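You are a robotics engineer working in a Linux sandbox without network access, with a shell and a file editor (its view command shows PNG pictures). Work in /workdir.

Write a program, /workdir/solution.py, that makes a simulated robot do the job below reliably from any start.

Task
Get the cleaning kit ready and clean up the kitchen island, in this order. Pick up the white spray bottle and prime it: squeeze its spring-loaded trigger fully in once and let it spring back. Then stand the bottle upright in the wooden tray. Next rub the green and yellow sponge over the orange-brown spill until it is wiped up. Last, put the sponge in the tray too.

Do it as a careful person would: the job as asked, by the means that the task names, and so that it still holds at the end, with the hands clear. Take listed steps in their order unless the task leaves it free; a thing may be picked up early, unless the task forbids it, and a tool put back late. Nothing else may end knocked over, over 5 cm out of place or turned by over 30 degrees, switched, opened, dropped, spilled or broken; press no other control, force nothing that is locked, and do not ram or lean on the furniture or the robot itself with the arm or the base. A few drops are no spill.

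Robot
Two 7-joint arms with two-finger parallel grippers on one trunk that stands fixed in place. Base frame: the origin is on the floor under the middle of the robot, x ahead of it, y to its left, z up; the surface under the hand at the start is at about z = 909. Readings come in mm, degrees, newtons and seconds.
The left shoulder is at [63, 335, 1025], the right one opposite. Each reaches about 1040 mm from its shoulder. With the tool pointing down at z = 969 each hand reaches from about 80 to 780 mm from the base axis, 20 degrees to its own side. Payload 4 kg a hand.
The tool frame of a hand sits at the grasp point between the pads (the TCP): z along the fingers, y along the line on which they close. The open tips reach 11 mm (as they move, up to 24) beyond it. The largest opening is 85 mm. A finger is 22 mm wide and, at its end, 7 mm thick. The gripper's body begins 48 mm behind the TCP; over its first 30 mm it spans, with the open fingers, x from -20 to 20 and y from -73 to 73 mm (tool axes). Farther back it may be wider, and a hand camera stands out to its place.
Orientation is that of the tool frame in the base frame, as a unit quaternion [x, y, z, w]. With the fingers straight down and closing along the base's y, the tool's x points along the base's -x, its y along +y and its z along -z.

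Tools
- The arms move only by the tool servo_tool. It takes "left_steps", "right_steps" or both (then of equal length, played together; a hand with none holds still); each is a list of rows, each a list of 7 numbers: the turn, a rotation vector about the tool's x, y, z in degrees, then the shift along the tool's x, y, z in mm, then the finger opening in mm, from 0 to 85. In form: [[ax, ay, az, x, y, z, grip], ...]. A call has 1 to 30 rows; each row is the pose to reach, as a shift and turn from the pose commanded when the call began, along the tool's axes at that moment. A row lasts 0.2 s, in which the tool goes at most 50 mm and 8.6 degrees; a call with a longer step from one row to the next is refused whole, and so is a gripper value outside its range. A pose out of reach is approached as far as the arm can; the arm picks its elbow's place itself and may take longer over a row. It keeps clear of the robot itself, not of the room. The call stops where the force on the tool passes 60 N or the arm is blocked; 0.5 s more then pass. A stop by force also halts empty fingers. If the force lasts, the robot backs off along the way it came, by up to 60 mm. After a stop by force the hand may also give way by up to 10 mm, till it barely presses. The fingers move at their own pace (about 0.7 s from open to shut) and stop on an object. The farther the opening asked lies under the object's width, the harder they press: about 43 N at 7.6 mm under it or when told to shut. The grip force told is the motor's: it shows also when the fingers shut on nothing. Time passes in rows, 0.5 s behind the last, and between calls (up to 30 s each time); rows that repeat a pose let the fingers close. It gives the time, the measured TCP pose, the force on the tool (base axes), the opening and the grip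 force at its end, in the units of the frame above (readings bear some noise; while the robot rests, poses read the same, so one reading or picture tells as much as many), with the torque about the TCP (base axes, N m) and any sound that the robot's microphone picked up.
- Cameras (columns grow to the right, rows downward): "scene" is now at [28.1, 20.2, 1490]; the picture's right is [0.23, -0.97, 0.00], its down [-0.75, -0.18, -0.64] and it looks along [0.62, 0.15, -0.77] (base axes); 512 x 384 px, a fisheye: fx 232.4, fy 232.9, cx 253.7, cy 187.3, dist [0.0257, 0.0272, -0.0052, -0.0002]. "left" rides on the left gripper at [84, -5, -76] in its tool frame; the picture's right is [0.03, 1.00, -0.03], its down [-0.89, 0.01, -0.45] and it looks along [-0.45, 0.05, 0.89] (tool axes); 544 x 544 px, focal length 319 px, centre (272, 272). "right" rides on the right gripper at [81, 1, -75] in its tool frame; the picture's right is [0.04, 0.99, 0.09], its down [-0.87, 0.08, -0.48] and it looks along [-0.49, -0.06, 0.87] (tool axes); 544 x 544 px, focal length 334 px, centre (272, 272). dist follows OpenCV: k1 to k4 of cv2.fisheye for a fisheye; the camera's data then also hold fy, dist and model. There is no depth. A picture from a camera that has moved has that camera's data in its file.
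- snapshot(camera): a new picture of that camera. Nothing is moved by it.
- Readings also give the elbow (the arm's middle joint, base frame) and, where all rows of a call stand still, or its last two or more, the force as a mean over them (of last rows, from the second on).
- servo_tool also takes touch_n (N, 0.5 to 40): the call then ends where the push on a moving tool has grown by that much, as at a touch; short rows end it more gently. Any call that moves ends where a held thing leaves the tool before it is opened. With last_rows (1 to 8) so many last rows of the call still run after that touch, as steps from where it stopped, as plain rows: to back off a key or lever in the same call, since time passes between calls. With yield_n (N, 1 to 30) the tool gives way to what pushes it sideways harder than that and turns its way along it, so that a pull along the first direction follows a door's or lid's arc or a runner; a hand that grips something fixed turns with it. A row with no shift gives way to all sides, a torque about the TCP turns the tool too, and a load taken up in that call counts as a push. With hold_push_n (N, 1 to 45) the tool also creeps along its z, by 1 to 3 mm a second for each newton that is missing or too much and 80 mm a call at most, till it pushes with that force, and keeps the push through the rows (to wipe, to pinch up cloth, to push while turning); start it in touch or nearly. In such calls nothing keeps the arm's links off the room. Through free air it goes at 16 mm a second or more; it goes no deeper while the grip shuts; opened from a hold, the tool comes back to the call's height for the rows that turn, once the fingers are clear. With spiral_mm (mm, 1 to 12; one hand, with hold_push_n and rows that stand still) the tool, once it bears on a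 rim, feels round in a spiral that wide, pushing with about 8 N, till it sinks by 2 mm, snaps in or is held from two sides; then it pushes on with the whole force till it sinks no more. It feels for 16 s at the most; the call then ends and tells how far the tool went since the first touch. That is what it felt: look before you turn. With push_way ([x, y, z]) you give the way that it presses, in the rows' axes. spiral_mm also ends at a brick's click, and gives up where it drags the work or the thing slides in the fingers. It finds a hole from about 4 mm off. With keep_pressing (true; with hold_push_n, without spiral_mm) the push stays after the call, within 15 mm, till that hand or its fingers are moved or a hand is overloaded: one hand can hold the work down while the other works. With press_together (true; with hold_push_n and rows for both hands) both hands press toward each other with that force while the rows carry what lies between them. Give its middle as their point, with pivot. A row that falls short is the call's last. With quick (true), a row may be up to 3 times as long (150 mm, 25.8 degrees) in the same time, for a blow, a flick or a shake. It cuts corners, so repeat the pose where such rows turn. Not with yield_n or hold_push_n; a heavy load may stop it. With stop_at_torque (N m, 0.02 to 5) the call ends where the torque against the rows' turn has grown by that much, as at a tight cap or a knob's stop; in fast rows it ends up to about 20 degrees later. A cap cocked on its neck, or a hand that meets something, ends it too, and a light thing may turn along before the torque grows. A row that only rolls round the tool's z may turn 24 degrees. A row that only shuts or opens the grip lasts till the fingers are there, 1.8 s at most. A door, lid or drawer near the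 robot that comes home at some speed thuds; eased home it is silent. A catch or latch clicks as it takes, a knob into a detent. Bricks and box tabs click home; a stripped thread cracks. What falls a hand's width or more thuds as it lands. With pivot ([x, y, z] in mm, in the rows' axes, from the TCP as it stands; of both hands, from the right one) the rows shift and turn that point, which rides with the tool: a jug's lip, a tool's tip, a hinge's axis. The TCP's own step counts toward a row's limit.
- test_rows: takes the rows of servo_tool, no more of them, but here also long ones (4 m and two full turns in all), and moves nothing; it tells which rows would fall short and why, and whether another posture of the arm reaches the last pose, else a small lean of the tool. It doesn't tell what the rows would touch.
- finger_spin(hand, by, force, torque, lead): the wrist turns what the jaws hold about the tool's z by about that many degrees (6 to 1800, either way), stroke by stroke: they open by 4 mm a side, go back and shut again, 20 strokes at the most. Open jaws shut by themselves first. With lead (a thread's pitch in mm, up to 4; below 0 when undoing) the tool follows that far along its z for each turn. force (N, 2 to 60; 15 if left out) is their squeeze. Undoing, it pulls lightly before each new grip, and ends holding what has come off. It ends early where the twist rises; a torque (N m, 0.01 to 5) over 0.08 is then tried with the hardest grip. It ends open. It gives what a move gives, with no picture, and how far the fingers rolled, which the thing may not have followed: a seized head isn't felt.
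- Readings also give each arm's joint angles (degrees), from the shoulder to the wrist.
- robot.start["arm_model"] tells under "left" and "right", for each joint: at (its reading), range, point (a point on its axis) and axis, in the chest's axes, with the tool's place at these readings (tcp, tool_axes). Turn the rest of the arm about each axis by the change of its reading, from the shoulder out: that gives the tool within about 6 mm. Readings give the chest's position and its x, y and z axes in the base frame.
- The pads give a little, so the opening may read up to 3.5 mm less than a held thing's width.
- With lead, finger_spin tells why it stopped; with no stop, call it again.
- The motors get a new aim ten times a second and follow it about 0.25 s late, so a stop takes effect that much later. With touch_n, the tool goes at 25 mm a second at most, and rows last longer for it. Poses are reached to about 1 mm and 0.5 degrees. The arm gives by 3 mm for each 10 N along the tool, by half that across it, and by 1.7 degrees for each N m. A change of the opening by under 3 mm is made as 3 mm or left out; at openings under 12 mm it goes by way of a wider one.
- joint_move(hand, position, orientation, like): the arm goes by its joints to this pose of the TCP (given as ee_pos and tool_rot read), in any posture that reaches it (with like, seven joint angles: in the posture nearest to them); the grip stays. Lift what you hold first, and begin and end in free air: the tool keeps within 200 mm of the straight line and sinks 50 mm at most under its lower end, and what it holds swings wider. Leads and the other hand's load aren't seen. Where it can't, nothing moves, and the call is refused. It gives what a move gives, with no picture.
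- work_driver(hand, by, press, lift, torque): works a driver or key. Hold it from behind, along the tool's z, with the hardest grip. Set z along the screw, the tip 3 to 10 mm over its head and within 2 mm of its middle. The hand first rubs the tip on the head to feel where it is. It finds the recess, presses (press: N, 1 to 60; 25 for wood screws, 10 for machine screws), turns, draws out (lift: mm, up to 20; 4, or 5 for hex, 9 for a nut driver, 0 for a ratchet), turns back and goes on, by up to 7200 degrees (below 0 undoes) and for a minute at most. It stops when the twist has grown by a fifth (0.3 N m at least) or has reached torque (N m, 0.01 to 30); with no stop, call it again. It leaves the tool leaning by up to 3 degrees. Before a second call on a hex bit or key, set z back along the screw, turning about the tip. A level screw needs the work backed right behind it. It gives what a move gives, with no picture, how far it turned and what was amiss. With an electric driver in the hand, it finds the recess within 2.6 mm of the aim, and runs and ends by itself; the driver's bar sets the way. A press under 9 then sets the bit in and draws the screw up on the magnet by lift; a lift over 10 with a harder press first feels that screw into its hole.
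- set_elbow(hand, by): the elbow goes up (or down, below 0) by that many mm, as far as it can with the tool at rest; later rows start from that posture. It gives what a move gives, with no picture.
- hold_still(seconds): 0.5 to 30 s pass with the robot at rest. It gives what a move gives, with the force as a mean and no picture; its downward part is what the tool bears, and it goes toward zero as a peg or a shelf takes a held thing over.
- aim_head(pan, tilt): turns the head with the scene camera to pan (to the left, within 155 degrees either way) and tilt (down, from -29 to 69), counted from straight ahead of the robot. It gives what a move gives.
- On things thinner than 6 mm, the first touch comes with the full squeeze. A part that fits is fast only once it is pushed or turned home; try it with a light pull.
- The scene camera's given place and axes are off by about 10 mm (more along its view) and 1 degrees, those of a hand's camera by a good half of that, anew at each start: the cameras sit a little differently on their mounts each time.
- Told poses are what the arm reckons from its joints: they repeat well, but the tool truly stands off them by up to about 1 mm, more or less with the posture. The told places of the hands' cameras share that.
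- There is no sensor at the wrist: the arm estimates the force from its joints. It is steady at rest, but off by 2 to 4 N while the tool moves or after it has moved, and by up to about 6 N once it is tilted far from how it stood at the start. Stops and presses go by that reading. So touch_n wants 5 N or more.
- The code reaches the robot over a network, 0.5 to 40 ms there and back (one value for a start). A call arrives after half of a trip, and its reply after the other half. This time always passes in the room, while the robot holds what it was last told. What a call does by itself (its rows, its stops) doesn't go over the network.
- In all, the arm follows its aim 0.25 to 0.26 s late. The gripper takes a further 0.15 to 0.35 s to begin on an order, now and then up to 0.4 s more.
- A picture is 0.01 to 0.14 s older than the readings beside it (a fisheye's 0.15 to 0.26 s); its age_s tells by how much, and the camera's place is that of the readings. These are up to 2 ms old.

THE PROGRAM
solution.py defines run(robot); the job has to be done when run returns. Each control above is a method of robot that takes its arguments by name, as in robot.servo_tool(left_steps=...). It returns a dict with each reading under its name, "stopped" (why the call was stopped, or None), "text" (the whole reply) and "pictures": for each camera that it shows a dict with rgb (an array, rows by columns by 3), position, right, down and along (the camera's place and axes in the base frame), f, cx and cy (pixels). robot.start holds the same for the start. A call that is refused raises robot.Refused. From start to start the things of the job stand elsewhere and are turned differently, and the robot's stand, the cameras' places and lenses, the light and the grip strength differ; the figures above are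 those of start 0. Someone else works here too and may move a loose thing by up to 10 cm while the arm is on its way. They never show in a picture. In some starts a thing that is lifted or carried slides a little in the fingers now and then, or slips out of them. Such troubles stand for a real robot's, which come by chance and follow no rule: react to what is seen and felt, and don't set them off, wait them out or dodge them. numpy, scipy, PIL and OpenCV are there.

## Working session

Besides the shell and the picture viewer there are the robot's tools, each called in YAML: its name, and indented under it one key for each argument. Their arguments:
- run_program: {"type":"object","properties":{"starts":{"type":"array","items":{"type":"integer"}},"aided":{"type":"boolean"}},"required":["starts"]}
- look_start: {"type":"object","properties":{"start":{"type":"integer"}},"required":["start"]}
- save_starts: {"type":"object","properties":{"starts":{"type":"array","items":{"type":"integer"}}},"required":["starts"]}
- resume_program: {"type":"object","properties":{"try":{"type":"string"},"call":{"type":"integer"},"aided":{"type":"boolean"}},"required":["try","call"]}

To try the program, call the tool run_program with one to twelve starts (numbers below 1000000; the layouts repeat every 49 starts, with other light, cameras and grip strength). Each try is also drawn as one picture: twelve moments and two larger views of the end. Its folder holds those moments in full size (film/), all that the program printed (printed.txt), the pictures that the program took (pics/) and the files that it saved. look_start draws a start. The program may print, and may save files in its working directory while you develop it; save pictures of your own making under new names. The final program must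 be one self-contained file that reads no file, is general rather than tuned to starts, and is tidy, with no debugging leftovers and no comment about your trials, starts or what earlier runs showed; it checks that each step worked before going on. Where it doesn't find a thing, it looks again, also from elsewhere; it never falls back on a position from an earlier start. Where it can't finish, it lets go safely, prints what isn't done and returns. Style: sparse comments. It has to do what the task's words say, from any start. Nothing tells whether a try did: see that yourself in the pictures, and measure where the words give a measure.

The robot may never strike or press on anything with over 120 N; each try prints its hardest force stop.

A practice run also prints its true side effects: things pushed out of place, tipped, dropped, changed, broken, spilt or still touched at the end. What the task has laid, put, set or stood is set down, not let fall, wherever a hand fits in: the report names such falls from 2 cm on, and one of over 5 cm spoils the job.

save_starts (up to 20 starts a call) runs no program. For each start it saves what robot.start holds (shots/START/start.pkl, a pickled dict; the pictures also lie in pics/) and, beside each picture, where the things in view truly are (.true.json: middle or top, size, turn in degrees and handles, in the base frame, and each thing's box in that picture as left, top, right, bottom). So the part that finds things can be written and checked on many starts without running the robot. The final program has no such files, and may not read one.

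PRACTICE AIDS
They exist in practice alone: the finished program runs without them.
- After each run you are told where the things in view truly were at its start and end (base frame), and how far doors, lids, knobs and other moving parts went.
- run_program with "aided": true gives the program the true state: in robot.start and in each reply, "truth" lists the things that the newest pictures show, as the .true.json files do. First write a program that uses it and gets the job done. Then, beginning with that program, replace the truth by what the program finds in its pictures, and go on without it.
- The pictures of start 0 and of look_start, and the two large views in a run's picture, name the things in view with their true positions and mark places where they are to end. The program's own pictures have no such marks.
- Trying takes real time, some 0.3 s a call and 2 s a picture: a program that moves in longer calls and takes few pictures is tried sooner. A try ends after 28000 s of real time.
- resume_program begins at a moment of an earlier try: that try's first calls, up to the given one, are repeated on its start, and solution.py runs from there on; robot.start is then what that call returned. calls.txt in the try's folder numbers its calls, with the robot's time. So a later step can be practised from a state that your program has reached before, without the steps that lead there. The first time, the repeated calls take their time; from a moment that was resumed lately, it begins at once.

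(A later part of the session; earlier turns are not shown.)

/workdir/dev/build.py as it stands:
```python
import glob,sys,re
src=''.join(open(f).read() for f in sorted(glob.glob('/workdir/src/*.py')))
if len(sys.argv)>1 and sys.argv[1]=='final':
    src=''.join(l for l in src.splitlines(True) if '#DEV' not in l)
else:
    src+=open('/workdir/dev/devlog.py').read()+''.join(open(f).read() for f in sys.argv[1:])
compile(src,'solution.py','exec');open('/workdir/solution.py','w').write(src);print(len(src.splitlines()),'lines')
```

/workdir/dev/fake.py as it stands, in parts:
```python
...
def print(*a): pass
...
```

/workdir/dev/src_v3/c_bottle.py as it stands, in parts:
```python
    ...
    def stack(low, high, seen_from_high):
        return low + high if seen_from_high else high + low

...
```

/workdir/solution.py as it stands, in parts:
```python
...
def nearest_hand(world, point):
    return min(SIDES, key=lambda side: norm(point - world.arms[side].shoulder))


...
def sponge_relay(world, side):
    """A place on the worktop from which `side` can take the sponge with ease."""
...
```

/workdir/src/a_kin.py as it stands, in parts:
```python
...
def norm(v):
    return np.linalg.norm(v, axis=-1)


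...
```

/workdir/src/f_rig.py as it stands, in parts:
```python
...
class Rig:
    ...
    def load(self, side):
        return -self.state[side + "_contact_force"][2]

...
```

```bash
cd /workdir; cat src/i_job.py
```

```text
# ---------------------------------------------------------------- the job

class Job(Eyes):
    SPONGE_GRIP = 40.0
    WIPE_PUSH = 7.0
    MOST_SETBACKS = 14

    def __init__(self, robot):
        super().__init__(robot)
        self.primed = self.bottle_stowed = self.wiped = self.sponge_stowed = False
        self.unfolded = self.finished = False
        self.whole_spill = None
        self.gape = dict.fromkeys(SIDES, 85.0)
        self.held_width = 0.0
        self.fumbles = self.wipes = 0

    # ---- holding and letting go

    def close_on(self, name, side, grasp, grip):
        world = self.world
        self.held_width = self.jaws(side, grip)
        if not grasp.widths[0] < self.held_width < grasp.widths[1] or not self.grips(side):
            raise Trouble(f"the fingers missed the {name}")
        world.holder, world.grasp = side, inv(getattr(world, name)) @ self.tool(side)
        self.fumbles = 0

    def grips(self, side):
        return self.world.openings[side] > 12 and self.state[side + "_gripper_force"] > 2

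    def hold_is_sound(self):
        world = self.world
        change = abs(world.openings[world.holder] - self.held_width)
        return self.grips(world.holder) and change < (2.5 if world.held == "bottle" and not self.by_the_neck() else 7)

    def check_hold(self):
        if not self.hold_is_sound():
            raise Trouble(f"the {self.world.held} has slipped")

    def reach_for(self, name, side, grasp, begin):
        world = self.world
        world.held, self.gape[side] = name, grasp.opening
        self.park(OTHER[side])
        self.travel(side, begin, getattr(world, name) @ grasp.approach[0])
        if grasp.opening != self.grip[side]:
            self.jaws(side, grasp.opening)

    def lower(self, goal, beyond):
        """Lowers the held thing until it touches; gives how far above `goal` that was."""
        world = self.world
        side, tool = world.holder, goal @ world.grasp
        now, near, deep = self.tool(side), shifted(tool, 10 * UP), shifted(tool, -beyond * UP)
        path = [T for T in between(now, near, 5) + between(near, deep, 2) if T[2, 3] < now[2, 3]]
        if path:
            self.play(side, path, touch_n=12 if world.held == "bottle" else 6)
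        dev_log("lowered", self.tool(side)[:3, 3] - tool[:3, 3])  #DEV
        return self.tool(side)[2, 3] - tool[2, 3]

    def draw_back(self, side):
        """Opens the fingers and takes the hand away from what it was at."""
        world = self.world
        if self.grip[side] < self.gape[side]:
            self.jaws(side, self.gape[side])
        if world.holder == side:
            world.holder = None
        tool, q, load = self.tool(side), world.joints[side], self.load(side)
        if world.clearance(side, q)[0] < 25:
            up, back = [shifted(tool, 95 * UP)], withdrawal(tool)
            ways = [up, back] if world.held == "sponge" else [back, [backed(tool, 115)], back[:1], up]
            free = (way for way in ways if world.rehearse(side, q, [tool] + way, world.held) is not None)
            way = next(free, [backed(tool, 70)])
            self.glide(side, *way, step=15)
            if world.held == "bottle" and self.grip[side] < 60 and self.load(side) > load + 5.5:
                print("The bottle hangs on a finger; putting it back.")
                self.glide(side, *way[-2::-1], tool, step=10)
                self.jaws(side, 39)
                self.glide(side, *way, step=10)
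        self.gape[side] = 85.0
        if self.grip[side] < 85:
            self.jaws(side, 85)

    def put_aside(self):
        """Sets the held thing down at the nearest free place."""
        world = self.world
        goal, begin = resting_place(world)
        if begin is not None:
            self.travel(world.holder, begin, shifted(goal @ world.grasp, 95 * UP))
        elif world.held == "bottle" and norm(goal[:2, 3] - world.bottle[:2, 3]) > 1:
            self.glide(world.holder, *carry_path(world, goal), step=20)
        self.lower(goal, 8)
        self.draw_back(world.holder)

    def recover(self):
        """Frees the hands after a setback; a sound hold is kept for one more try."""
        world = self.world
        holder = world.holder
        for side in SIDES:
            if side != holder:
                self.draw_back(side)
        if holder is None:
            return
        self.jaws(holder, self.grip[holder])
        self.fumbles += 1
        if not self.grips(holder):
            self.draw_back(holder)
            self.park(holder)
            setattr(world, world.held, None)
        elif self.fumbles > 1 or not self.hold_is_sound():
            if world.held == "bottle" and not self.hold_is_sound():
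                self.note_slide()
            self.park(OTHER[holder])
            self.put_aside()

    # ---- the bottle

    def bottle_is_home(self):
        world = self.world
        return tilt(world.bottle) < 5 and world.tray.outside(apply(world.bottle, ring(*BODY[0]))).max() < -8

    def take_bottle(self):
        world = self.world
        self.study_bottle()
        self.bottle_stowed = self.primed and self.bottle_is_home()
        if self.bottle_stowed:
            return
        self.ready_cameras(apply(world.bottle, BOTTLE_MIDDLE))
        side, grasp, begin = plan_bottle(world, self.primed)
        dev_log("plan", side, grasp.T[:3, 3], grasp.T[:3, 2], begin)  #DEV
        self.reach_for("bottle", side, grasp, begin)
        lean = 0.1 if tilt(world.bottle) < 10 else 4
        for step in grasp.approach[1:] + [grasp.T]:
            view = self.snap(side)
            T, fit = refine_bottle([view], world.bottle, (4, 4, self.level_spread, lean, lean, 2))
            dev_bottle(self, "approach", view, T, fit)  #DEV
            if fit < self.GOOD_FIT - 0.08 or not alike(T @ step, world.bottle @ step, 14, 8):
                raise Trouble("the bottle has moved")
            world.bottle = T
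            self.glide(side, T @ step, step=15)
        self.close_on("bottle", side, grasp, 0)

    def refit_bottle(self, view):
        """Measures how the bottle sits in the holding hand."""
        world = self.world
        guesses = [world.bottle @ world.grasp @ pose(rotation=rot_y(lean)) @ inv(world.grasp)
                   for lean in np.arange(-28.0, 29, 7)]
        T, fit = search_bottle(view, guesses, 40, (6, 6, 6, 3, 3, 3), level=False, tries=2)
        dev_bottle(self, "refit", view, T, fit)  #DEV
        if fit < self.GOOD_FIT:
            raise Trouble("the bottle doesn't sit in the hand as it did")
        world.bottle, world.grasp = T, inv(T) @ self.tool(world.holder)
        if world.grasp[2, 3] > 196:  # up at the collar, wide fingers would wedge between the trigger and the spur
            self.gape[world.holder] = 44.0

    def note_slide(self):
        """The bottle tapers, so the opening tells how far it has slid down."""
        world = self.world
        heights, _, halves = np.array(BODY[:1:-1]).T
        slid = np.interp(world.openings[world.holder] / 2, halves, heights) + 11 - world.grasp[2, 3]
        world.grasp = shifted(world.grasp, np.clip(slid, 0, max(world.bottle[2, 3] - world.level, 0)) * UP)
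        world.bottle = self.tool(world.holder) @ inv(world.grasp)

    def move_bottle(self, path, step=20):
        if path is None:
            raise Trouble("no room to lift the bottle")
        for part in filter(None, (path[:1], path[1:])):
            self.glide(self.world.holder, *part, step=step)
            self.check_hold()
        if self.by_the_neck():
            self.refit_bottle(self.snap(self.world.holder))

    def by_the_neck(self):
        return self.world.grasp[2, 3] > BOTTLE_MIDDLE[2]

    def prime(self, place, pinch_yaw):
        world = self.world
        helper, pinch = OTHER[world.holder], trigger_pinch(pinch_yaw)
        self.move_bottle(carry_path(world, place))
        begin = pinch_posture(world, pinch_yaw, -7.0)
        if begin is None:
            raise Trouble("the trigger is out of reach")
        self.travel(helper, begin, backed(world.bottle @ pinch, 120, 15))
        for step in (backed(pinch, 50), pinch, pinch):
            self.refit_bottle(self.snap(helper))
            self.check_hold()
            self.glide(helper, world.bottle @ step, step=12)
        stroke = [world.bottle @ trigger_pinch(pinch_yaw, x) for x in (-14.5, -14, -13, -11.5, -10, -9, -9, -9, -9)]
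        openings = [66, 62, 58, 54, 50, 40, 35, 35, 35]
        self.jaws(helper, openings[0])
        self.play(helper, stroke, openings)
        self.primed = clicked = "click" in self.state["text"]
        pressed = trigger_angle(self.snap(helper), world.bottle)
        self.primed = clicked or (pressed > TRIGGER_TRAVEL - 3 and 49 < world.openings[helper] < 54)
        self.play(helper, stroke[5::-1] + stroke[:1], [54, 58, 62, 68, 85, 85, 85])
        rest = trigger_angle(self.snap(helper), world.bottle)
        dev_log("trigger", clicked, pressed, rest)  #DEV
        self.glide(helper, backed(stroke[0], 60), backed(stroke[0], 120, 15), step=20)
        if not self.primed:
            raise Trouble("the trigger didn't go fully in")
        if rest > 6 and trigger_angle(self.snap(helper), world.bottle) > 6:
            print("The trigger doesn't seem to have sprung back.")

    def handle_bottle(self):
        world = self.world
        side = world.holder
        self.park(OTHER[side])
        if before_lifting(world):
            return self.move_bottle(before_lifting(world)(world)[0], step=10)
        if not self.primed and not self.by_the_neck():
            after, pinch_yaw = priming_place(world)
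            if after is not None:
                return self.prime(after.bottle, pinch_yaw)
        goal = bottle_place_in_tray(world) if self.primed else None
        goal = handy_place(world, tray_hand(world))[0] if goal is None else goal
        if goal is None:
            raise Trouble("no place to stand the bottle")
        self.move_bottle(carry_path(world, goal))
        if not alike(world.bottle, aloft(world, goal), 20, 5) or self.tray_has_moved():
            return
        early = self.lower(goal, 12)
        self.check_hold()
        if not -10 < early < 20:
            self.move_bottle(carry_path(world, goal))
            self.refit_bottle(self.look_at([OTHER[side]], apply(world.bottle, BOTTLE_MIDDLE), 380, (25, 35, 15, 45))[1])
            raise Trouble("the bottle didn't touch down where it should")
        self.draw_back(side)

    # ---- the sponge

    def sponge_is_home(self):
        return self.world.tray.outside(apply(self.world.sponge, SPONGE_HULL)).max() < -8

    def take_sponge(self):
        world = self.world
        if self.whole_spill is None:
            self.study_spill()
            self.whole_spill = world.spill
        self.study_sponge()
        self.sponge_stowed = self.wiped and self.sponge_is_home()
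        if self.sponge_stowed:
            return
        side, grasp, begin = plan_sponge(world, self.wiped)
        dev_log("plan", side, grasp.T[:3, 3], grasp.T[:3, 2], begin)  #DEV
        self.reach_for("sponge", side, grasp, begin)
        for step in grasp.approach[1:] + [grasp.T]:
            view = self.snap(side)
            T = self.sponge_in(view)
            dev_log("sponge approach", None if T is None else T[:3, 3] - world.sponge[:3, 3], sponge_agreement(view, world.sponge))  #DEV
            if T is not None and alike(T, world.sponge, 15, 8):
                world.sponge = T
            elif sponge_agreement(view, world.sponge) < 0.75:
                raise Trouble("the sponge has moved")
            self.glide(side, world.sponge @ step, step=15)
        if grasp.widths is None:
            return self.drag_sponge(side)
        self.close_on("sponge", side, grasp, self.SPONGE_GRIP)
        self.gape[side] = 76.0

    def rub(self, side, tools, push):
        down = (-tools[0][2, :3]).tolist()
        stopped = self.play(side, tools[:1] * 5 + through(tools, 20), hold_push_n=push, push_way=down)
        if stopped:
            raise Trouble(f"the sponge was stopped: {stopped}")

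    def drag_sponge(self, side):
        world, tool, shift = self.world, self.tool(side), drag_shift(self.world, side)
        if shift is None:
            raise Trouble("no room to draw the sponge nearer")
        self.rub(side, [tool, shifted(tool, shift)], self.WIPE_PUSH)
        world.sponge = shifted(world.sponge, shift)
        self.draw_back(side)

    def lift_sponge(self):
        world = self.world
        rise = world.level + 70 - world.sponge[2, 3]
        if rise > 10:
            self.glide(world.holder, shifted(self.tool(world.holder), rise * UP), step=20)
        self.check_hold()

    def wipe(self, on_spill, begin):
        world = self.world
        side = world.holder
        tools = [T @ world.grasp for T in wipe_strokes(on_spill, world.spill)]
        self.travel(side, begin, shifted(tools[0], 70 * UP))
        self.check_hold()
        self.glide(side, shifted(tools[0], 15 * UP), step=15)
        push = float(np.clip(self.WIPE_PUSH - self.load(side), 4, 12))
        self.glide(side, shifted(tools[0], 2 * UP), step=5)
        self.rub(side, tools, push)
        self.lift_sponge()
        left = self.stain_near([side], self.whole_spill)
        self.wiped = not len(left)
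        self.wipes += 1
        if not self.wiped:
            world.spill = left
            if self.wipes > 2:
                raise Trouble("the spill doesn't come off")

    def handle_sponge(self):
        world = self.world
        side = world.holder
        self.lift_sponge()
        goal, begin, _ = sponge_place_in_tray(world) if self.wiped else wiping_pose(world)
        if goal is not None and not self.wiped:
            return self.wipe(goal, begin)
        if goal is None:
            goal, begin, _ = sponge_relay(world, nearest_hand(world, world.tray.centre if self.wiped else world.spill[0]))
        if goal is None:
            raise Trouble("no place to lay the sponge")
        self.travel(side, begin, shifted(goal @ world.grasp, 95 * UP))
        self.check_hold()
        if self.tray_has_moved():
            return
        if self.lower(goal, 5) > 6 and self.lower(goal, 5) > 18:
            raise Trouble("the sponge didn't touch down where it should")
        self.draw_back(side)

    # ---- the order of things

    def unfold(self):
        """Takes the hands up, above all that may stand on the worktop."""
        self.unfolded = True
        for side in SIDES:
            tool = self.tool(side)
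            out = (tool[:3, 3] - self.world.arms[side].shoulder) * [1, 1, 0]
            self.play(side, between(tool, shifted(tool, max(NOMINAL_LEVEL + 340 - tool[2, 3], 0) * UP - 0.15 * out)))
        for side, sign in SIDES.items():
            inward = -sign * heading(self.tool(side)[:3, 3] - self.world.arms[side].shoulder)
            self.swing(side, np.r_[min(inward, 20), self.PARKED[1:]])

    def finish(self):
        self.study_bottle()
        for side in SIDES:
            self.park(side)
        if self.tray_has_moved():
            self.bottle_stowed = self.sponge_stowed = False
        else:
            self.finished = self.bottle_stowed = self.bottle_is_home()

    def next_step(self):
        world = self.world
        if not self.unfolded:
            return self.unfold
        if self.tray_watch is None:
            return self.study_tray
        if world.holder:
            return self.handle_bottle if world.held == "bottle" else self.handle_sponge
        if not self.bottle_stowed:
            return self.take_bottle
        return self.finish if self.sponge_stowed else self.take_sponge

    def attempt(self, step):
        dev_log("STEP", step.__name__)  #DEV
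        shunned = self.world.shunned
        try:
            step()
        except (Trouble, ArithmeticError, LookupError, ValueError, cv2.error) as trouble:
            print(f"Setback: {trouble}")
            dev_trouble(self, trouble)  #DEV
            if self.world.shunned is shunned:
                self.world.shunned = shunned[1:]
            return False
        return True

    def work(self):
        setbacks = 0
        for _ in range(80):
            if self.finished or setbacks > self.MOST_SETBACKS:
                break
            if not self.attempt(self.next_step()):
                setbacks += 1
                any(self.attempt(self.recover) for _ in range(3))
        if self.world.holder and not self.attempt(self.put_aside):
            self.attempt(self.recover)

    def report(self):
        steps = (("priming the bottle", self.primed), ("standing the bottle in the tray", self.bottle_stowed),
                 ("wiping up the spill", self.wiped), ("putting the sponge in the tray", self.sponge_stowed))
        left = [name for name, done in steps if not done]
        print("Not done: " + ", ".join(left) + "." if left else "All done.")


def run(robot):
    job = Job(robot)
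    dev_begin(job)  #DEV
    job.work()
    job.report()
```

```bash
cd /workdir; python3 - <<'E'
p='src/i_job.py'
s=open(p).read()
old="""            goal, begin, _ = sponge_relay(world, nearest_hand(world, world.tray.centre if self.wiped else world.spill[0]))
"""
new="""            target = world.tray.centre if self.wiped else world.spill[0]
            goal, begin, _ = sponge_relay(world, nearest_hand(world, target))
"""
assert old in s
open(p,'w').write(s.replace(old,new))
E
python3 dev/build.py final; awk 'length>120' solution.py; python3 -c "import ast;ast.parse(open('solution.py').read())"; grep -n -i "dev_\|truth\|pickle\|open(" solution.py; cp solution.py dev/final_v2.py; wc -l solution.py
```

```text
2017 lines
2017 solution.py
```

run_program:
  starts: [200,201,202,203,204,205,206,207,208,209,210,211]

```text
start 200: the program ran to its end; ended at 239 s after 109 calls; force stops 0; side effects: none; picture: runs/025_start200/film.png
truly, at the start (base frame, mm): spray bottle middle [733.0, 1.0, 1039.0], turned 161.0 degrees; serving tray top [837.0, 617.0, 914.0], turned 12.0 degrees; sponge middle [484.0, 52.0, 920.0]
truly, at the end (base frame, mm): spray bottle middle [871.0, 665.0, 1049.0], turned -164.0 degrees; serving tray top [837.0, 617.0, 914.0], turned 12.0 degrees; sponge middle [741.0, 578.0, 930.0]
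truly, parts that move: middle island unit drawer slides from 0 (shut) to 475 (open) mm: 0 at the start, 0 to 0 on the way, 0 at the end; near island unit drawer slides from 0 (shut) to 475 (open) mm: 0 at the start, 0 to 0 on the way, 0 at the end; spray bottle trigger turns from 0 (shut) to 20 (open) degrees: -0 at the start, -0 to 20 on the way, -0 at the end; far island unit drawer slides from 0 (shut) to 475 (open) mm: 0 at the start, 0 to 0 on the way, 0 at the end
All done.

start 201: the program ran to its end; ended at 248 s after 116 calls; force stops 0; side effects: none; picture: runs/025_start201/film.png
truly, at the start (base frame, mm): spray bottle middle [454.0, -867.0, 1041.0], turned 85.0 degrees; serving tray top [923.0, -544.0, 916.0], turned -122.0 degrees; sponge middle [459.0, -492.0, 923.0]
truly, at the end (base frame, mm): spray bottle middle [933.0, -499.0, 1051.0], turned 168.0 degrees; spray bottle trigger middle [968.0, -507.0, 1141.0], turned to -0.0 degrees (shut 0.0, open 20.0); serving tray top [923.0, -544.0, 916.0], turned -122.0 degrees; sponge middle [845.0, -641.0, 932.0]
truly, parts that move: middle island unit drawer slides from 0 (shut) to 475 (open) mm: 0 at the start, 0 to 0 on the way, 0 at the end; far island unit drawer slides from 0 (shut) to 475 (open) mm: 0 at the start, 0 to 0 on the way, 0 at the end; spray bottle trigger turns from 0 (shut) to 20 (open) degrees: -0 at the start, -0 to 20 on the way, -0 at the end
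Setback: the bottle didn't touch down where it should
All done.

start 202: the program ran to its end; ended at 256 s after 118 calls; force stops 0; side effects: none; picture: runs/025_start202/film.png
truly, at the start (base frame, mm): spray bottle middle [728.0, -35.0, 1042.0], turned 36.0 degrees; spray bottle trigger middle [699.0, -56.0, 1132.0], turned to -0.0 degrees (shut 0.0, open 20.0); serving tray top [643.0, 562.0, 916.0], turned 122.0 degrees; sponge middle [495.0, -55.0, 924.0]
truly, at the end (base frame, mm): spray bottle middle [566.0, 625.0, 1051.0], turned -30.0 degrees; serving tray top [643.0, 562.0, 916.0], turned 122.0 degrees; sponge middle [733.0, 489.0, 932.0]
truly, parts that move: spray bottle trigger turns from 0 (shut) to 20 (open) degrees: -0 at the start, -0 to 20 on the way, -0 at the end; middle island unit drawer slides from 0 (shut) to 475 (open) mm: 0 at the start, 0 to 0 on the way, 0 at the end; near island unit drawer slides from 0 (shut) to 475 (open) mm: 0 at the start, 0 to 0 on the way, 0 at the end; far island unit drawer slides from 0 (shut) to 475 (open) mm: 0 at the start, 0 to 0 on the way, 0 at the end
All done.

start 203: the program ran to its end; ended at 234 s after 108 calls; force stops 0; side effects: none; picture: runs/025_start203/film.png
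truly, at the start (base frame, mm): spray bottle middle [819.0, -33.0, 1049.0], turned 168.0 degrees; sponge middle [598.0, -48.0, 930.0]
truly, at the end (base frame, mm): spray bottle middle [846.0, 427.0, 1058.0], turned -165.0 degrees; serving tray top [751.0, 489.0, 923.0], turned -46.0 degrees; sponge middle [719.0, 552.0, 940.0]
truly, parts that move: middle island unit drawer slides from 0 (shut) to 475 (open) mm: 0 at the start, 0 to 0 on the way, 0 at the end; spray bottle trigger turns from 0 (shut) to 20 (open) degrees: -0 at the start, -0 to 20 on the way, -0 at the end; near island unit drawer slides from 0 (shut) to 475 (open) mm: 0 at the start, 0 to 0 on the way, 0 at the end; far island unit drawer slides from 0 (shut) to 475 (open) mm: 0 at the start, 0 to 0 on the way, 0 at the end
All done.

start 204: the program ran to its end; ended at 242 s after 111 calls; force stops 0; side effects: none; picture: runs/025_start204/film.png
truly, at the start (base frame, mm): spray bottle middle [476.0, -190.0, 1043.0], turned 96.0 degrees; spray bottle trigger middle [480.0, -226.0, 1134.0], turned to -0.0 degrees (shut 0.0, open 20.0); serving tray top [679.0, 518.0, 918.0], turned 51.0 degrees; sponge middle [403.0, -43.0, 925.0]
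truly, at the end (base frame, mm): spray bottle middle [769.0, 594.0, 1053.0], turned 150.0 degrees; spray bottle trigger middle [801.0, 575.0, 1143.0], turned to -0.0 degrees (shut 0.0, open 20.0); serving tray top [679.0, 518.0, 918.0], turned 51.0 degrees; sponge middle [634.0, 491.0, 934.0]
truly, parts that move: spray bottle trigger turns from 0 (shut) to 20 (open) degrees: -0 at the start, -0 to 20 on the way, -0 at the end; middle island unit drawer slides from 0 (shut) to 475 (open) mm: 0 at the start, 0 to 0 on the way, 0 at the end; near island unit drawer slides from 0 (shut) to 475 (open) mm: 0 at the start, 0 to 0 on the way, 0 at the end; far island unit drawer slides from 0 (shut) to 475 (open) mm: 0 at the start, 0 to 0 on the way, 0 at the end
All done.

start 205: the program ran to its end; ended at 247 s after 113 calls; force stops 0; side effects: none; picture: runs/025_start205/film.png
truly, at the start (base frame, mm): spray bottle middle [878.0, -90.0, 1047.0], turned 129.0 degrees; spray bottle trigger middle [901.0, -119.0, 1137.0], turned to -0.0 degrees (shut 0.0, open 20.0); sponge middle [352.0, 27.0, 928.0]; wooden tray middle [646.0, 325.0, 936.0], turned 118.0 degrees
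truly, at the end (base frame, mm): spray bottle middle [640.0, 420.0, 1055.0], turned 138.0 degrees; serving tray top [646.0, 325.0, 920.0], turned 118.0 degrees; sponge middle [673.0, 234.0, 937.0]
truly, parts that move: spray bottle trigger turns from 0 (shut) to 20 (open) degrees: -0 at the start, -0 to 20 on the way, -0 at the end; far island unit drawer slides from 0 (shut) to 475 (open) mm: 0 at the start, 0 to 0 on the way, 0 at the end
All done.

start 206: the program ran to its end; ended at 273 s after 126 calls; force stops 0; side effects: none; picture: runs/025_start206/film.png
truly, at the start (base frame, mm): spray bottle middle [946.0, -262.0, 1043.0], turned 166.0 degrees; sponge middle [657.0, -98.0, 924.0]
truly, at the end (base frame, mm): spray bottle middle [805.0, 554.0, 1051.0], turned -176.0 degrees; spray bottle trigger middle [841.0, 556.0, 1141.0], turned to -0.0 degrees (shut 0.0, open 20.0); serving tray top [853.0, 432.0, 916.0], turned -59.0 degrees; sponge middle [926.0, 349.0, 932.0]
truly, parts that move: far island unit drawer slides from 0 (shut) to 475 (open) mm: 0 at the start, 0 to 0 on the way, 0 at the end; spray bottle trigger turns from 0 (shut) to 20 (open) degrees: -0 at the start, -0 to 20 on the way, -0 at the end; middle island unit drawer slides from 0 (shut) to 475 (open) mm: 0 at the start, 0 to 0 on the way, 0 at the end; near island unit drawer slides from 0 (shut) to 475 (open) mm: 0 at the start, 0 to 0 on the way, 0 at the end
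All done.

start 207: the program ran to its end; ended at 288 s after 134 calls; force stops 0; side effects: none; picture: runs/025_start207/film.png
truly, at the start (base frame, mm): spray bottle middle [845.0, 41.0, 1042.0], turned -102.0 degrees; serving tray top [591.0, 544.0, 915.0], turned -145.0 degrees; sponge middle [724.0, 110.0, 923.0]; middle island unit drawer middle [645.0, 57.0, 784.0], slid to 0.0 (shut 0.0, open 475.0)
truly, at the end (base frame, mm): spray bottle middle [697.0, 593.0, 1050.0], turned 152.0 degrees; spray bottle trigger middle [730.0, 576.0, 1140.0], turned to -0.0 degrees (shut 0.0, open 20.0); serving tray top [591.0, 544.0, 915.0], turned -145.0 degrees; sponge middle [561.0, 501.0, 931.0]
truly, parts that move: middle island unit drawer slides from 0 (shut) to 475 (open) mm: 0 at the start, 0 to 0 on the way, 0 at the end; spray bottle trigger turns from 0 (shut) to 20 (open) degrees: -0 at the start, -0 to 20 on the way, -0 at the end; near island unit drawer slides from 0 (shut) to 475 (open) mm: 0 at the start, 0 to 0 on the way, 0 at the end; far island unit drawer slides from 0 (shut) to 475 (open) mm: 0 at the start, 0 to 0 on the way, 0 at the end
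All done.

start 208: the program ran to its end; ended at 271 s after 127 calls; force stops 0; side effects: none; picture: runs/025_start208/film.png
truly, at the start (base frame, mm): spray bottle middle [498.0, -183.0, 1036.0], turned -131.0 degrees; spray bottle trigger middle [522.0, -156.0, 1127.0], turned to -0.0 degrees (shut 0.0, open 20.0); serving tray top [634.0, 403.0, 911.0], turned -13.0 degrees; sponge middle [582.0, -19.0, 918.0]
truly, at the end (base frame, mm): spray bottle middle [737.0, 420.0, 1046.0], turned 152.0 degrees; serving tray top [634.0, 403.0, 911.0], turned -13.0 degrees; sponge middle [516.0, 377.0, 927.0]
truly, parts that move: spray bottle trigger turns from 0 (shut) to 20 (open) degrees: -0 at the start, -0 to 20 on the way, -0 at the end; middle island unit drawer slides from 0 (shut) to 475 (open) mm: 0 at the start, 0 to 0 on the way, 0 at the end
All done.

start 209: the program ran to its end; ended at 243 s after 114 calls; force stops 0; side effects: none; picture: runs/025_start209/film.png
truly, at the start (base frame, mm): spray bottle middle [951.0, 50.0, 1043.0], turned -9.0 degrees; sponge middle [561.0, 46.0, 925.0]
truly, at the end (base frame, mm): spray bottle middle [747.0, 649.0, 1053.0], turned 13.0 degrees; spray bottle trigger middle [711.0, 641.0, 1143.0], turned to -0.0 degrees (shut 0.0, open 20.0); serving tray top [819.0, 564.0, 918.0], turned 123.0 degrees; sponge middle [886.0, 497.0, 934.0]
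truly, parts that move: spray bottle trigger turns from 0 (shut) to 20 (open) degrees: -0 at the start, -0 to 20 on the way, -0 at the end; middle island unit drawer slides from 0 (shut) to 475 (open) mm: 0 at the start, 0 to 0 on the way, 0 at the end; near island unit drawer slides from 0 (shut) to 475 (open) mm: 0 at the start, 0 to 0 on the way, 0 at the end; far island unit drawer slides from 0 (shut) to 475 (open) mm: 0 at the start, 0 to 0 on the way, 0 at the end
All done.

start 210: the program ran to its end; ended at 280 s after 129 calls; force stops 0; side effects: none; picture: runs/025_start210/film.png
truly, at the start (base frame, mm): spray bottle middle [994.0, 17.0, 1045.0], turned 101.0 degrees; sponge middle [489.0, -96.0, 927.0]
truly, at the end (base frame, mm): spray bottle middle [836.0, 640.0, 1055.0], turned -163.0 degrees; serving tray top [827.0, 542.0, 920.0], turned 86.0 degrees; sponge middle [823.0, 476.0, 936.0]
truly, parts that move: far island unit drawer slides from 0 (shut) to 475 (open) mm: 0 at the start, 0 to 0 on the way, 0 at the end; middle island unit drawer slides from 0 (shut) to 475 (open) mm: 0 at the start, 0 to 0 on the way, 0 at the end; spray bottle trigger turns from 0 (shut) to 20 (open) degrees: -0 at the start, -0 to 20 on the way, -0 at the end; near island unit drawer slides from 0 (shut) to 475 (open) mm: 0 at the start, 0 to 0 on the way, 0 at the end
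All done.

start 211: the program ran to its end; ended at 228 s after 107 calls; force stops 0; side effects: none; picture: runs/025_start211/film.png
truly, at the start (base frame, mm): spray bottle middle [837.0, -105.0, 1054.0], turned 23.0 degrees; spray bottle trigger middle [803.0, -119.0, 1144.0], turned to -0.0 degrees (shut 0.0, open 20.0); serving tray top [517.0, 448.0, 929.0], turned -116.0 degrees; sponge middle [295.0, -143.0, 936.0]; wooden tray middle [517.0, 448.0, 946.0], turned -116.0 degrees
truly, at the end (base frame, mm): spray bottle middle [542.0, 361.0, 1064.0], turned 60.0 degrees; spray bottle trigger middle [524.0, 330.0, 1154.0], turned to -0.0 degrees (shut 0.0, open 20.0); serving tray top [516.0, 447.0, 929.0], turned -116.0 degrees; sponge middle [532.0, 551.0, 945.0]
truly, parts that move: spray bottle trigger turns from 0 (shut) to 20 (open) degrees: -0 at the start, -0 to 20 on the way, -0 at the end; middle island unit drawer slides from 0 (shut) to 475 (open) mm: 0 at the start, 0 to 0 on the way, 0 at the end
All done.
```

View /workdir/runs/025_start201/film.png

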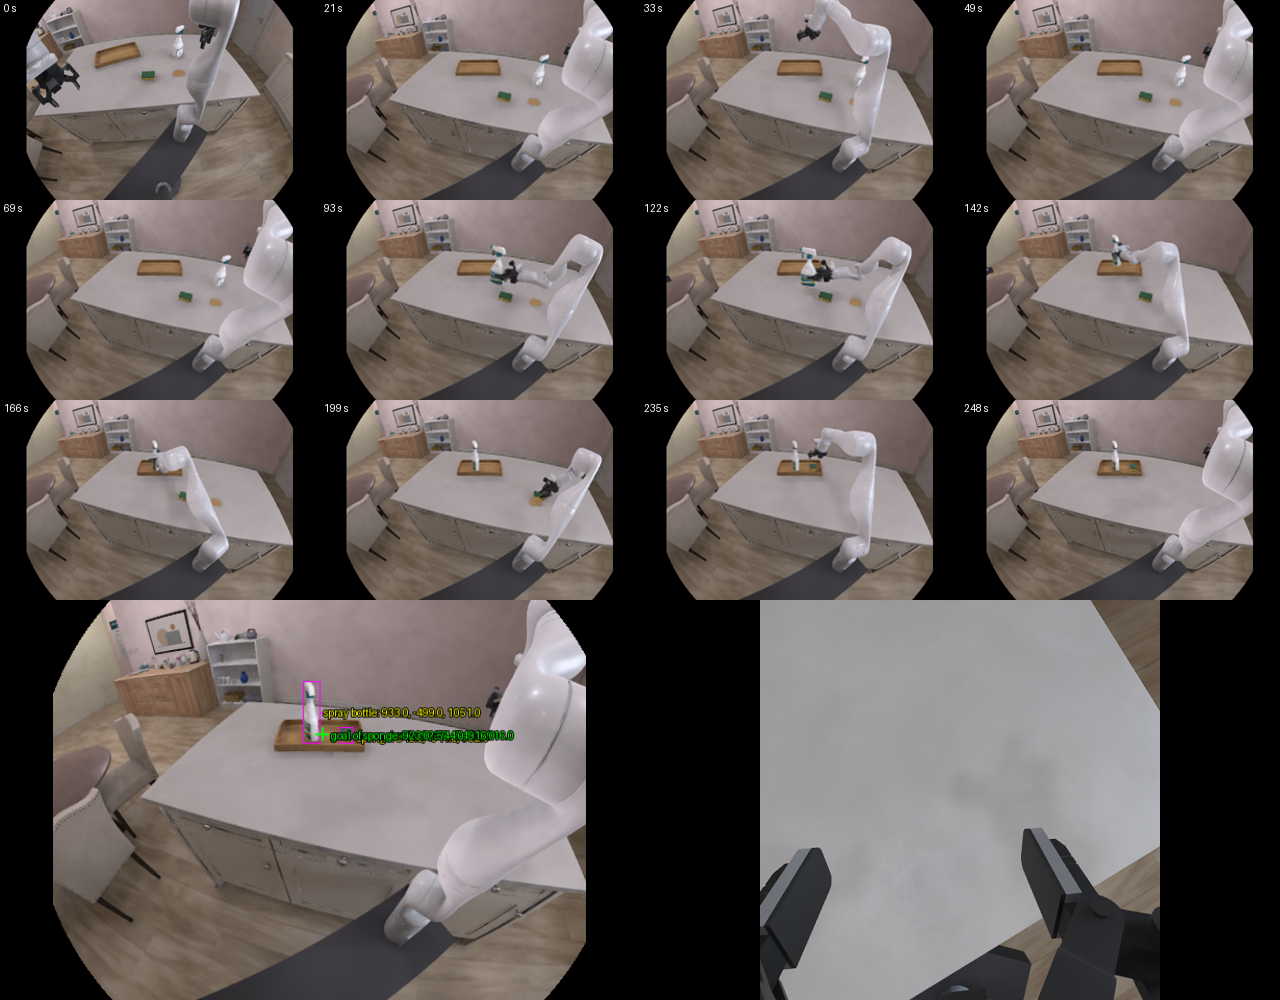

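```bash
cd /workdir; ls runs/025_start201 runs/025_start201/film runs/025_start201/pics; cut -c1-220 runs/025_start201/calls.txt | sed -n 35,80p
```

```text
runs/025_start201:
calls.txt
film
film.png
pics
printed.txt
solution.py

runs/025_start201/film:
00_0s.png
01_21s.png
02_33s.png
03_49s.png
04_69s.png
05_93s.png
06_122s.png
07_142s.png
08_166s.png
09_199s.png
10_235s.png
11_248s.png

runs/025_start201/pics:
000_left.json
000_left.png
000_right.json
000_right.png
000_scene.json
000_scene.png
010_scene.json
010_scene.png
014_right.json
014_right.png
016_right.json
016_right.png
018_right.json
018_right.png
019_right.json
019_right.png
022_scene.json
022_scene.png
026_right.json
026_right.png
033_left.json
033_left.png
035_left.json
035_left.png
037_left.json
037_left.png
039_left.json
039_left.png
047_right.json
047_right.png
049_right.json
049_right.png
060_left.json
060_left.png
062_left.json
062_left.png
064_left.json
064_left.png
069_left.json
069_left.png
072_left.json
072_left.png
081_scene.json
081_scene.png
088_left.json
088_left.png
096_scene.json
096_scene.png
102_right.json
102_right.png
105_right.json
105_right.png
107_right.json
107_right.png
110_right.json
110_right.png
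112_right.json
112_right.png
125_right.json
125_right.png
129_scene.json
129_scene.png
136_right.json
136_right.png
138_right.json
138_right.png
143_scene.json
143_scene.png
35 79.1 s joint_move
36 79.1 s snapshot
37 81.3 s servo_tool
38 81.3 s snapshot
39 83.0 s servo_tool
40 85.1 s servo_tool
41 86.7 s servo_tool
42 93.2 s servo_tool
43 94.7 s servo_tool
44 98.0 s joint_move
45 102.2 s joint_move
46 102.2 s snapshot
47 104.7 s servo_tool
48 104.7 s snapshot
49 107.2 s servo_tool
50 107.2 s snapshot
51 109.0 s servo_tool
52 110.5 s servo_tool
53 113.2 s servo_tool
54 113.2 s snapshot
55 115.5 s servo_tool
56 115.5 s snapshot
57 118.0 s servo_tool
58 122.1 s joint_move
59 125.2 s joint_move
60 126.0 s servo_tool
61 131.3 s servo_tool
62 132.3 s aim_head
63 132.3 s snapshot
64 136.1 s servo_tool
65 137.9 s servo_tool
66 138.7 s servo_tool
67 142.0 s joint_move
68 145.4 s joint_move
69 145.4 s snapshot
70 147.5 s servo_tool
71 150.8 s joint_move
72 154.0 s joint_move
73 154.9 s servo_tool
74 156.0 s servo_tool
75 157.0 s aim_head
76 157.0 s snapshot
77 163.1 s servo_tool
78 165.6 s servo_tool
79 168.3 s servo_tool
80 170.0 s joint_move
```

```bash
cd /workdir; grep -n "def study_spill" -A32 src/h_eyes.py; grep -n "def stain_near" -A28 src/h_eyes.py; cat runs/025_start201/pics/125_right.json | head -30
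```

```text
282:    def study_spill(self):
283-        world = self.world
284-        self.survey("spill")
285-        rough, world.spill = world.spill, None
286-        stain = self.stain_near(SIDES, rough.mean(0, keepdims=True))
287-        if not len(stain):
288-            raise Trouble("the spill isn't where it seemed to be")
289-        world.spill = stain
267:    def stain_near(self, sides, area):
268-        """Stained points of the worktop round these points, from a view that shows all of them."""
269-        middle, raised = np.r_[area.mean(0)[:2], self.world.level], 27.0 if self.world.holder else 12.0
270-        for distance, aside in ((350, 0), (430, 40), (430, -40)):
271-            _, view = self.look_at(sides, middle, distance, (70, 60, 80, 50), raised, aside)
272-            plan = Plan(view, middle, 150, 1.5)
273-            bare = self.bare_in(plan, 16)
274-            stain = np.vstack([np.zeros((0, 3))] + find_spill(plan, bare, thinnest=4))
275-            cells = (np.vstack([area, stain]) - plan.points[0, 0])[:, 1::-1] / plan.cell
276-            shown = sample(np.float32(ndimage.binary_erosion(bare, iterations=2)), cells).mean()
277-            dev_log("stain", len(stain), float(shown))  #DEV
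278-            if shown > 0.97:
279-                return stain
280-        raise Trouble("the place of the spill isn't in full view")
281-
282-    def study_spill(self):
283-        world = self.world
284-        self.survey("spill")
285-        rough, world.spill = world.spill, None
286-        stain = self.stain_near(SIDES, rough.mean(0, keepdims=True))
287-        if not len(stain):
288-            raise Trouble("the spill isn't where it seemed to be")
289-        world.spill = stain
{"position": [208.6, -600.2, 1237.1], "right": [-0.5517, -0.834, -0.0036], "down": [-0.8276, 0.547, 0.1264], "along": [-0.1035, 0.0727, -0.992], "f": 359.8, "cx": 272.0, "cy": 272.0, "age_s": 0.044}
```

```bash
cd /workdir; cat > dev/spillsheet.py <<'E'
import sys, glob, json, os, numpy as np, cv2
run=sys.argv[1]
tiles=[]
for d in sorted(glob.glob(f'runs/{run}_start*')):
    pics=[]
    for j in sorted(glob.glob(d+'/pics/*.json')):
        if 'scene' in j or 'true' in j or '/000_' in j: continue
        c=json.load(open(j)); p=np.array(c['position']); a=np.array(c['along'])
        if a[2]>-0.6: continue
        hit=p+a*(909-p[2])/a[2]
        im=cv2.imread(j[:-5]+'.png')
        hsv=cv2.cvtColor(im,cv2.COLOR_BGR2HSV)
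        m=((hsv[...,0]>6)&(hsv[...,0]<24)&(hsv[...,1]>55))
        pics.append((j,hit,im,m[240:304,240:304].mean(),m[130:414,130:414].mean(),p))
    before=[p for p in pics if p[3]>0.3 and p[4]<0.2]
    if not before: print(d,'none'); continue
    b=before[0]
    later=[p for p in pics if p[0]>b[0]]
    a=min(later,key=lambda p:np.linalg.norm(p[1]-b[1]))
    print(d,os.path.basename(b[0]),os.path.basename(a[0]),np.linalg.norm(a[1]-b[1]).round())
    end=cv2.resize(cv2.imread(sorted(glob.glob(d+'/film/*.png'))[-1]),(267,200))
    t=np.hstack([cv2.resize(x[2][122:422,122:422],(200,200)) for x in (b,a)]+[end])
    cv2.putText(t,d.split('start')[1],(4,16),0,0.55,(0,0,255),2)
    tiles.append(t)
if len(tiles)%2: tiles.append(tiles[0]*0)
cv2.imwrite(f'dev/spill_{run}.png',np.vstack([np.hstack(tiles[i:i+2]) for i in range(0,len(tiles),2)]))
E
python3 dev/spillsheet.py 025
```

```text
runs/025_start200 none
runs/025_start201 none
runs/025_start202 none
runs/025_start203 none
runs/025_start204 none
runs/025_start205 none
runs/025_start206 none
runs/025_start207 none
runs/025_start208 none
runs/025_start209 none
runs/025_start210 none
runs/025_start211 noneTraceback (most recent call last):
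  File "/workdir/dev/spillsheet.py", line 26, in <module>
    cv2.imwrite(f'dev/spill_{run}.png',np.vstack([np.hstack(tiles[i:i+2]) for i in range(0,len(tiles),2)]))
                                       ~~~~~~~~~^^^^^^^^^^^^^^^^^^^^^^^^^^^^^^^^^^^^^^^^^^^^^^^^^^^^^^^^^^
    return _nx.concatenate(arrs, 0, dtype=dtype, casting=casting)
           ~~~~~~~~~~~~~~~^^^^^^^^^^^^^^^^^^^^^^^^^^^^^^^^^^^^^^^
ValueError: need at least one array to concatenate
```

View /workdir/dev/spill_025.png

```text
The path /workdir/dev/spill_025.png does not exist. Please provide a valid path.
```

```bash
cd /workdir; python3 - <<'E'
s=open('dev/spillsheet.py').read()
s=s.replace("""        hit=p+a*(909-p[2])/a[2]
""","")
start=s.index("        hsv=")
end=s.index("    end=cv2")
s=s[:start]+'''        pics.append((j,c,im))
    def ortho(c,im,mid,half=100):
        g=np.linspace(-half,half,200); X,Y=np.meshgrid(g,g)
        P=np.stack([X+mid[0],Y+mid[1],X*0+mid[2]],-1)-np.array(c['position'])
        z=P@np.array(c['along'])
        u=P@np.array(c['right'])/z*c['f']+c['cx']; v=P@np.array(c['down'])/z*c['f']+c['cy']
        return cv2.remap(im,np.float32(u),np.float32(v),cv2.INTER_LINEAR)
    def aim(c,deg):
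        a=np.cos(np.radians(deg))*np.array(c['along'])-np.sin(np.radians(deg))*np.array(c['down']); p=np.array(c['position'])
        return p+a*(909-p[2])/a[2]
    best=min(((np.linalg.norm(aim(b[1],12)-aim(a[1],27)),i,k) for i,b in enumerate(pics) for k,a in enumerate(pics) if k>i+2))
    b,a=pics[best[1]],pics[best[2]]; mid=aim(b[1],12)
    print(d,os.path.basename(b[0]),os.path.basename(a[0]),round(best[0]))
'''+s[end:]
s=s.replace("cv2.resize(x[2][122:422,122:422],(200,200))","ortho(x[1],x[2],mid)")
open('dev/spillsheet.py','w').write(s)
E
python3 dev/spillsheet.py 025
```

```text
runs/025_start200 015_left.json 131_left.json 4
runs/025_start201 105_right.json 125_right.json 17
runs/025_start202 101_right.json 126_left.json 6
runs/025_start203 090_right.json 116_left.json 2
runs/025_start204 096_right.json 121_left.json 3
runs/025_start205 099_left.json 121_left.json 15
runs/025_start206 114_right.json 138_left.json 7
runs/025_start207 124_right.json 148_left.json 15
runs/025_start208 118_right.json 138_right.json 21
runs/025_start209 099_right.json 125_left.json 12
runs/025_start210 117_right.json 141_left.json 13
runs/025_start211 086_right.json 111_left.json 16
```

View /workdir/dev/spill_025.png

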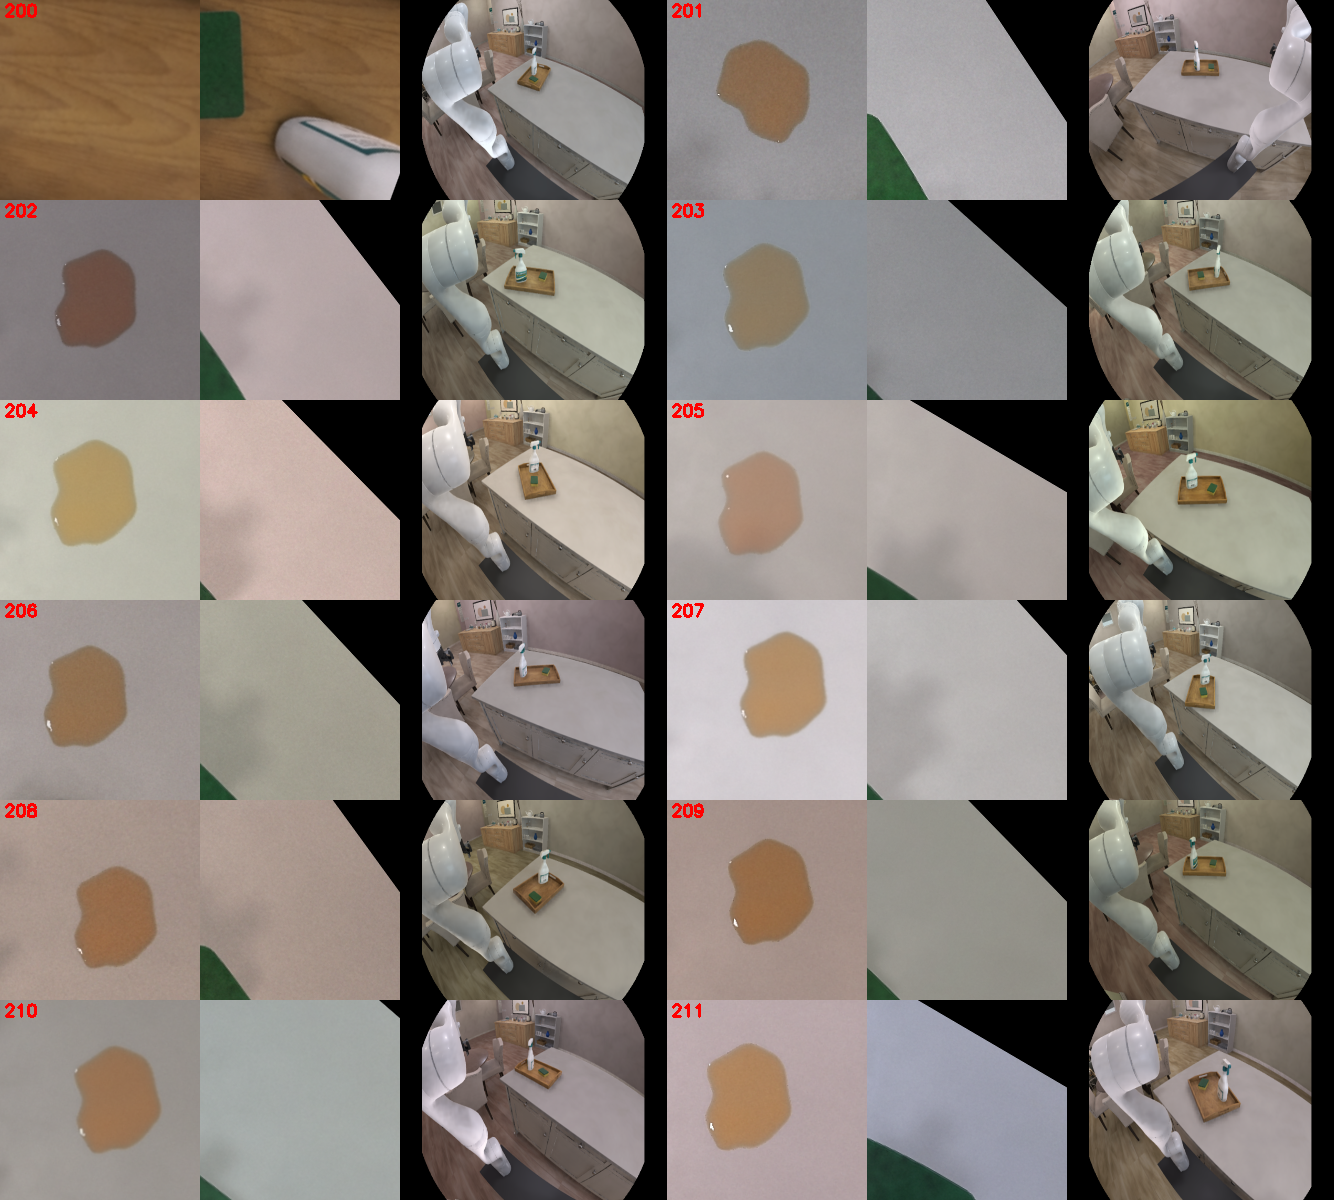

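```bash
cd /workdir; sed -i "s/if k>i+2))/if k>i+2 and int(os.path.basename(b[0])[:3])>50))/" dev/spillsheet.py; python3 dev/spillsheet.py 025 | head -1
```

```text
runs/025_start200 094_right.json 119_left.json 7
```

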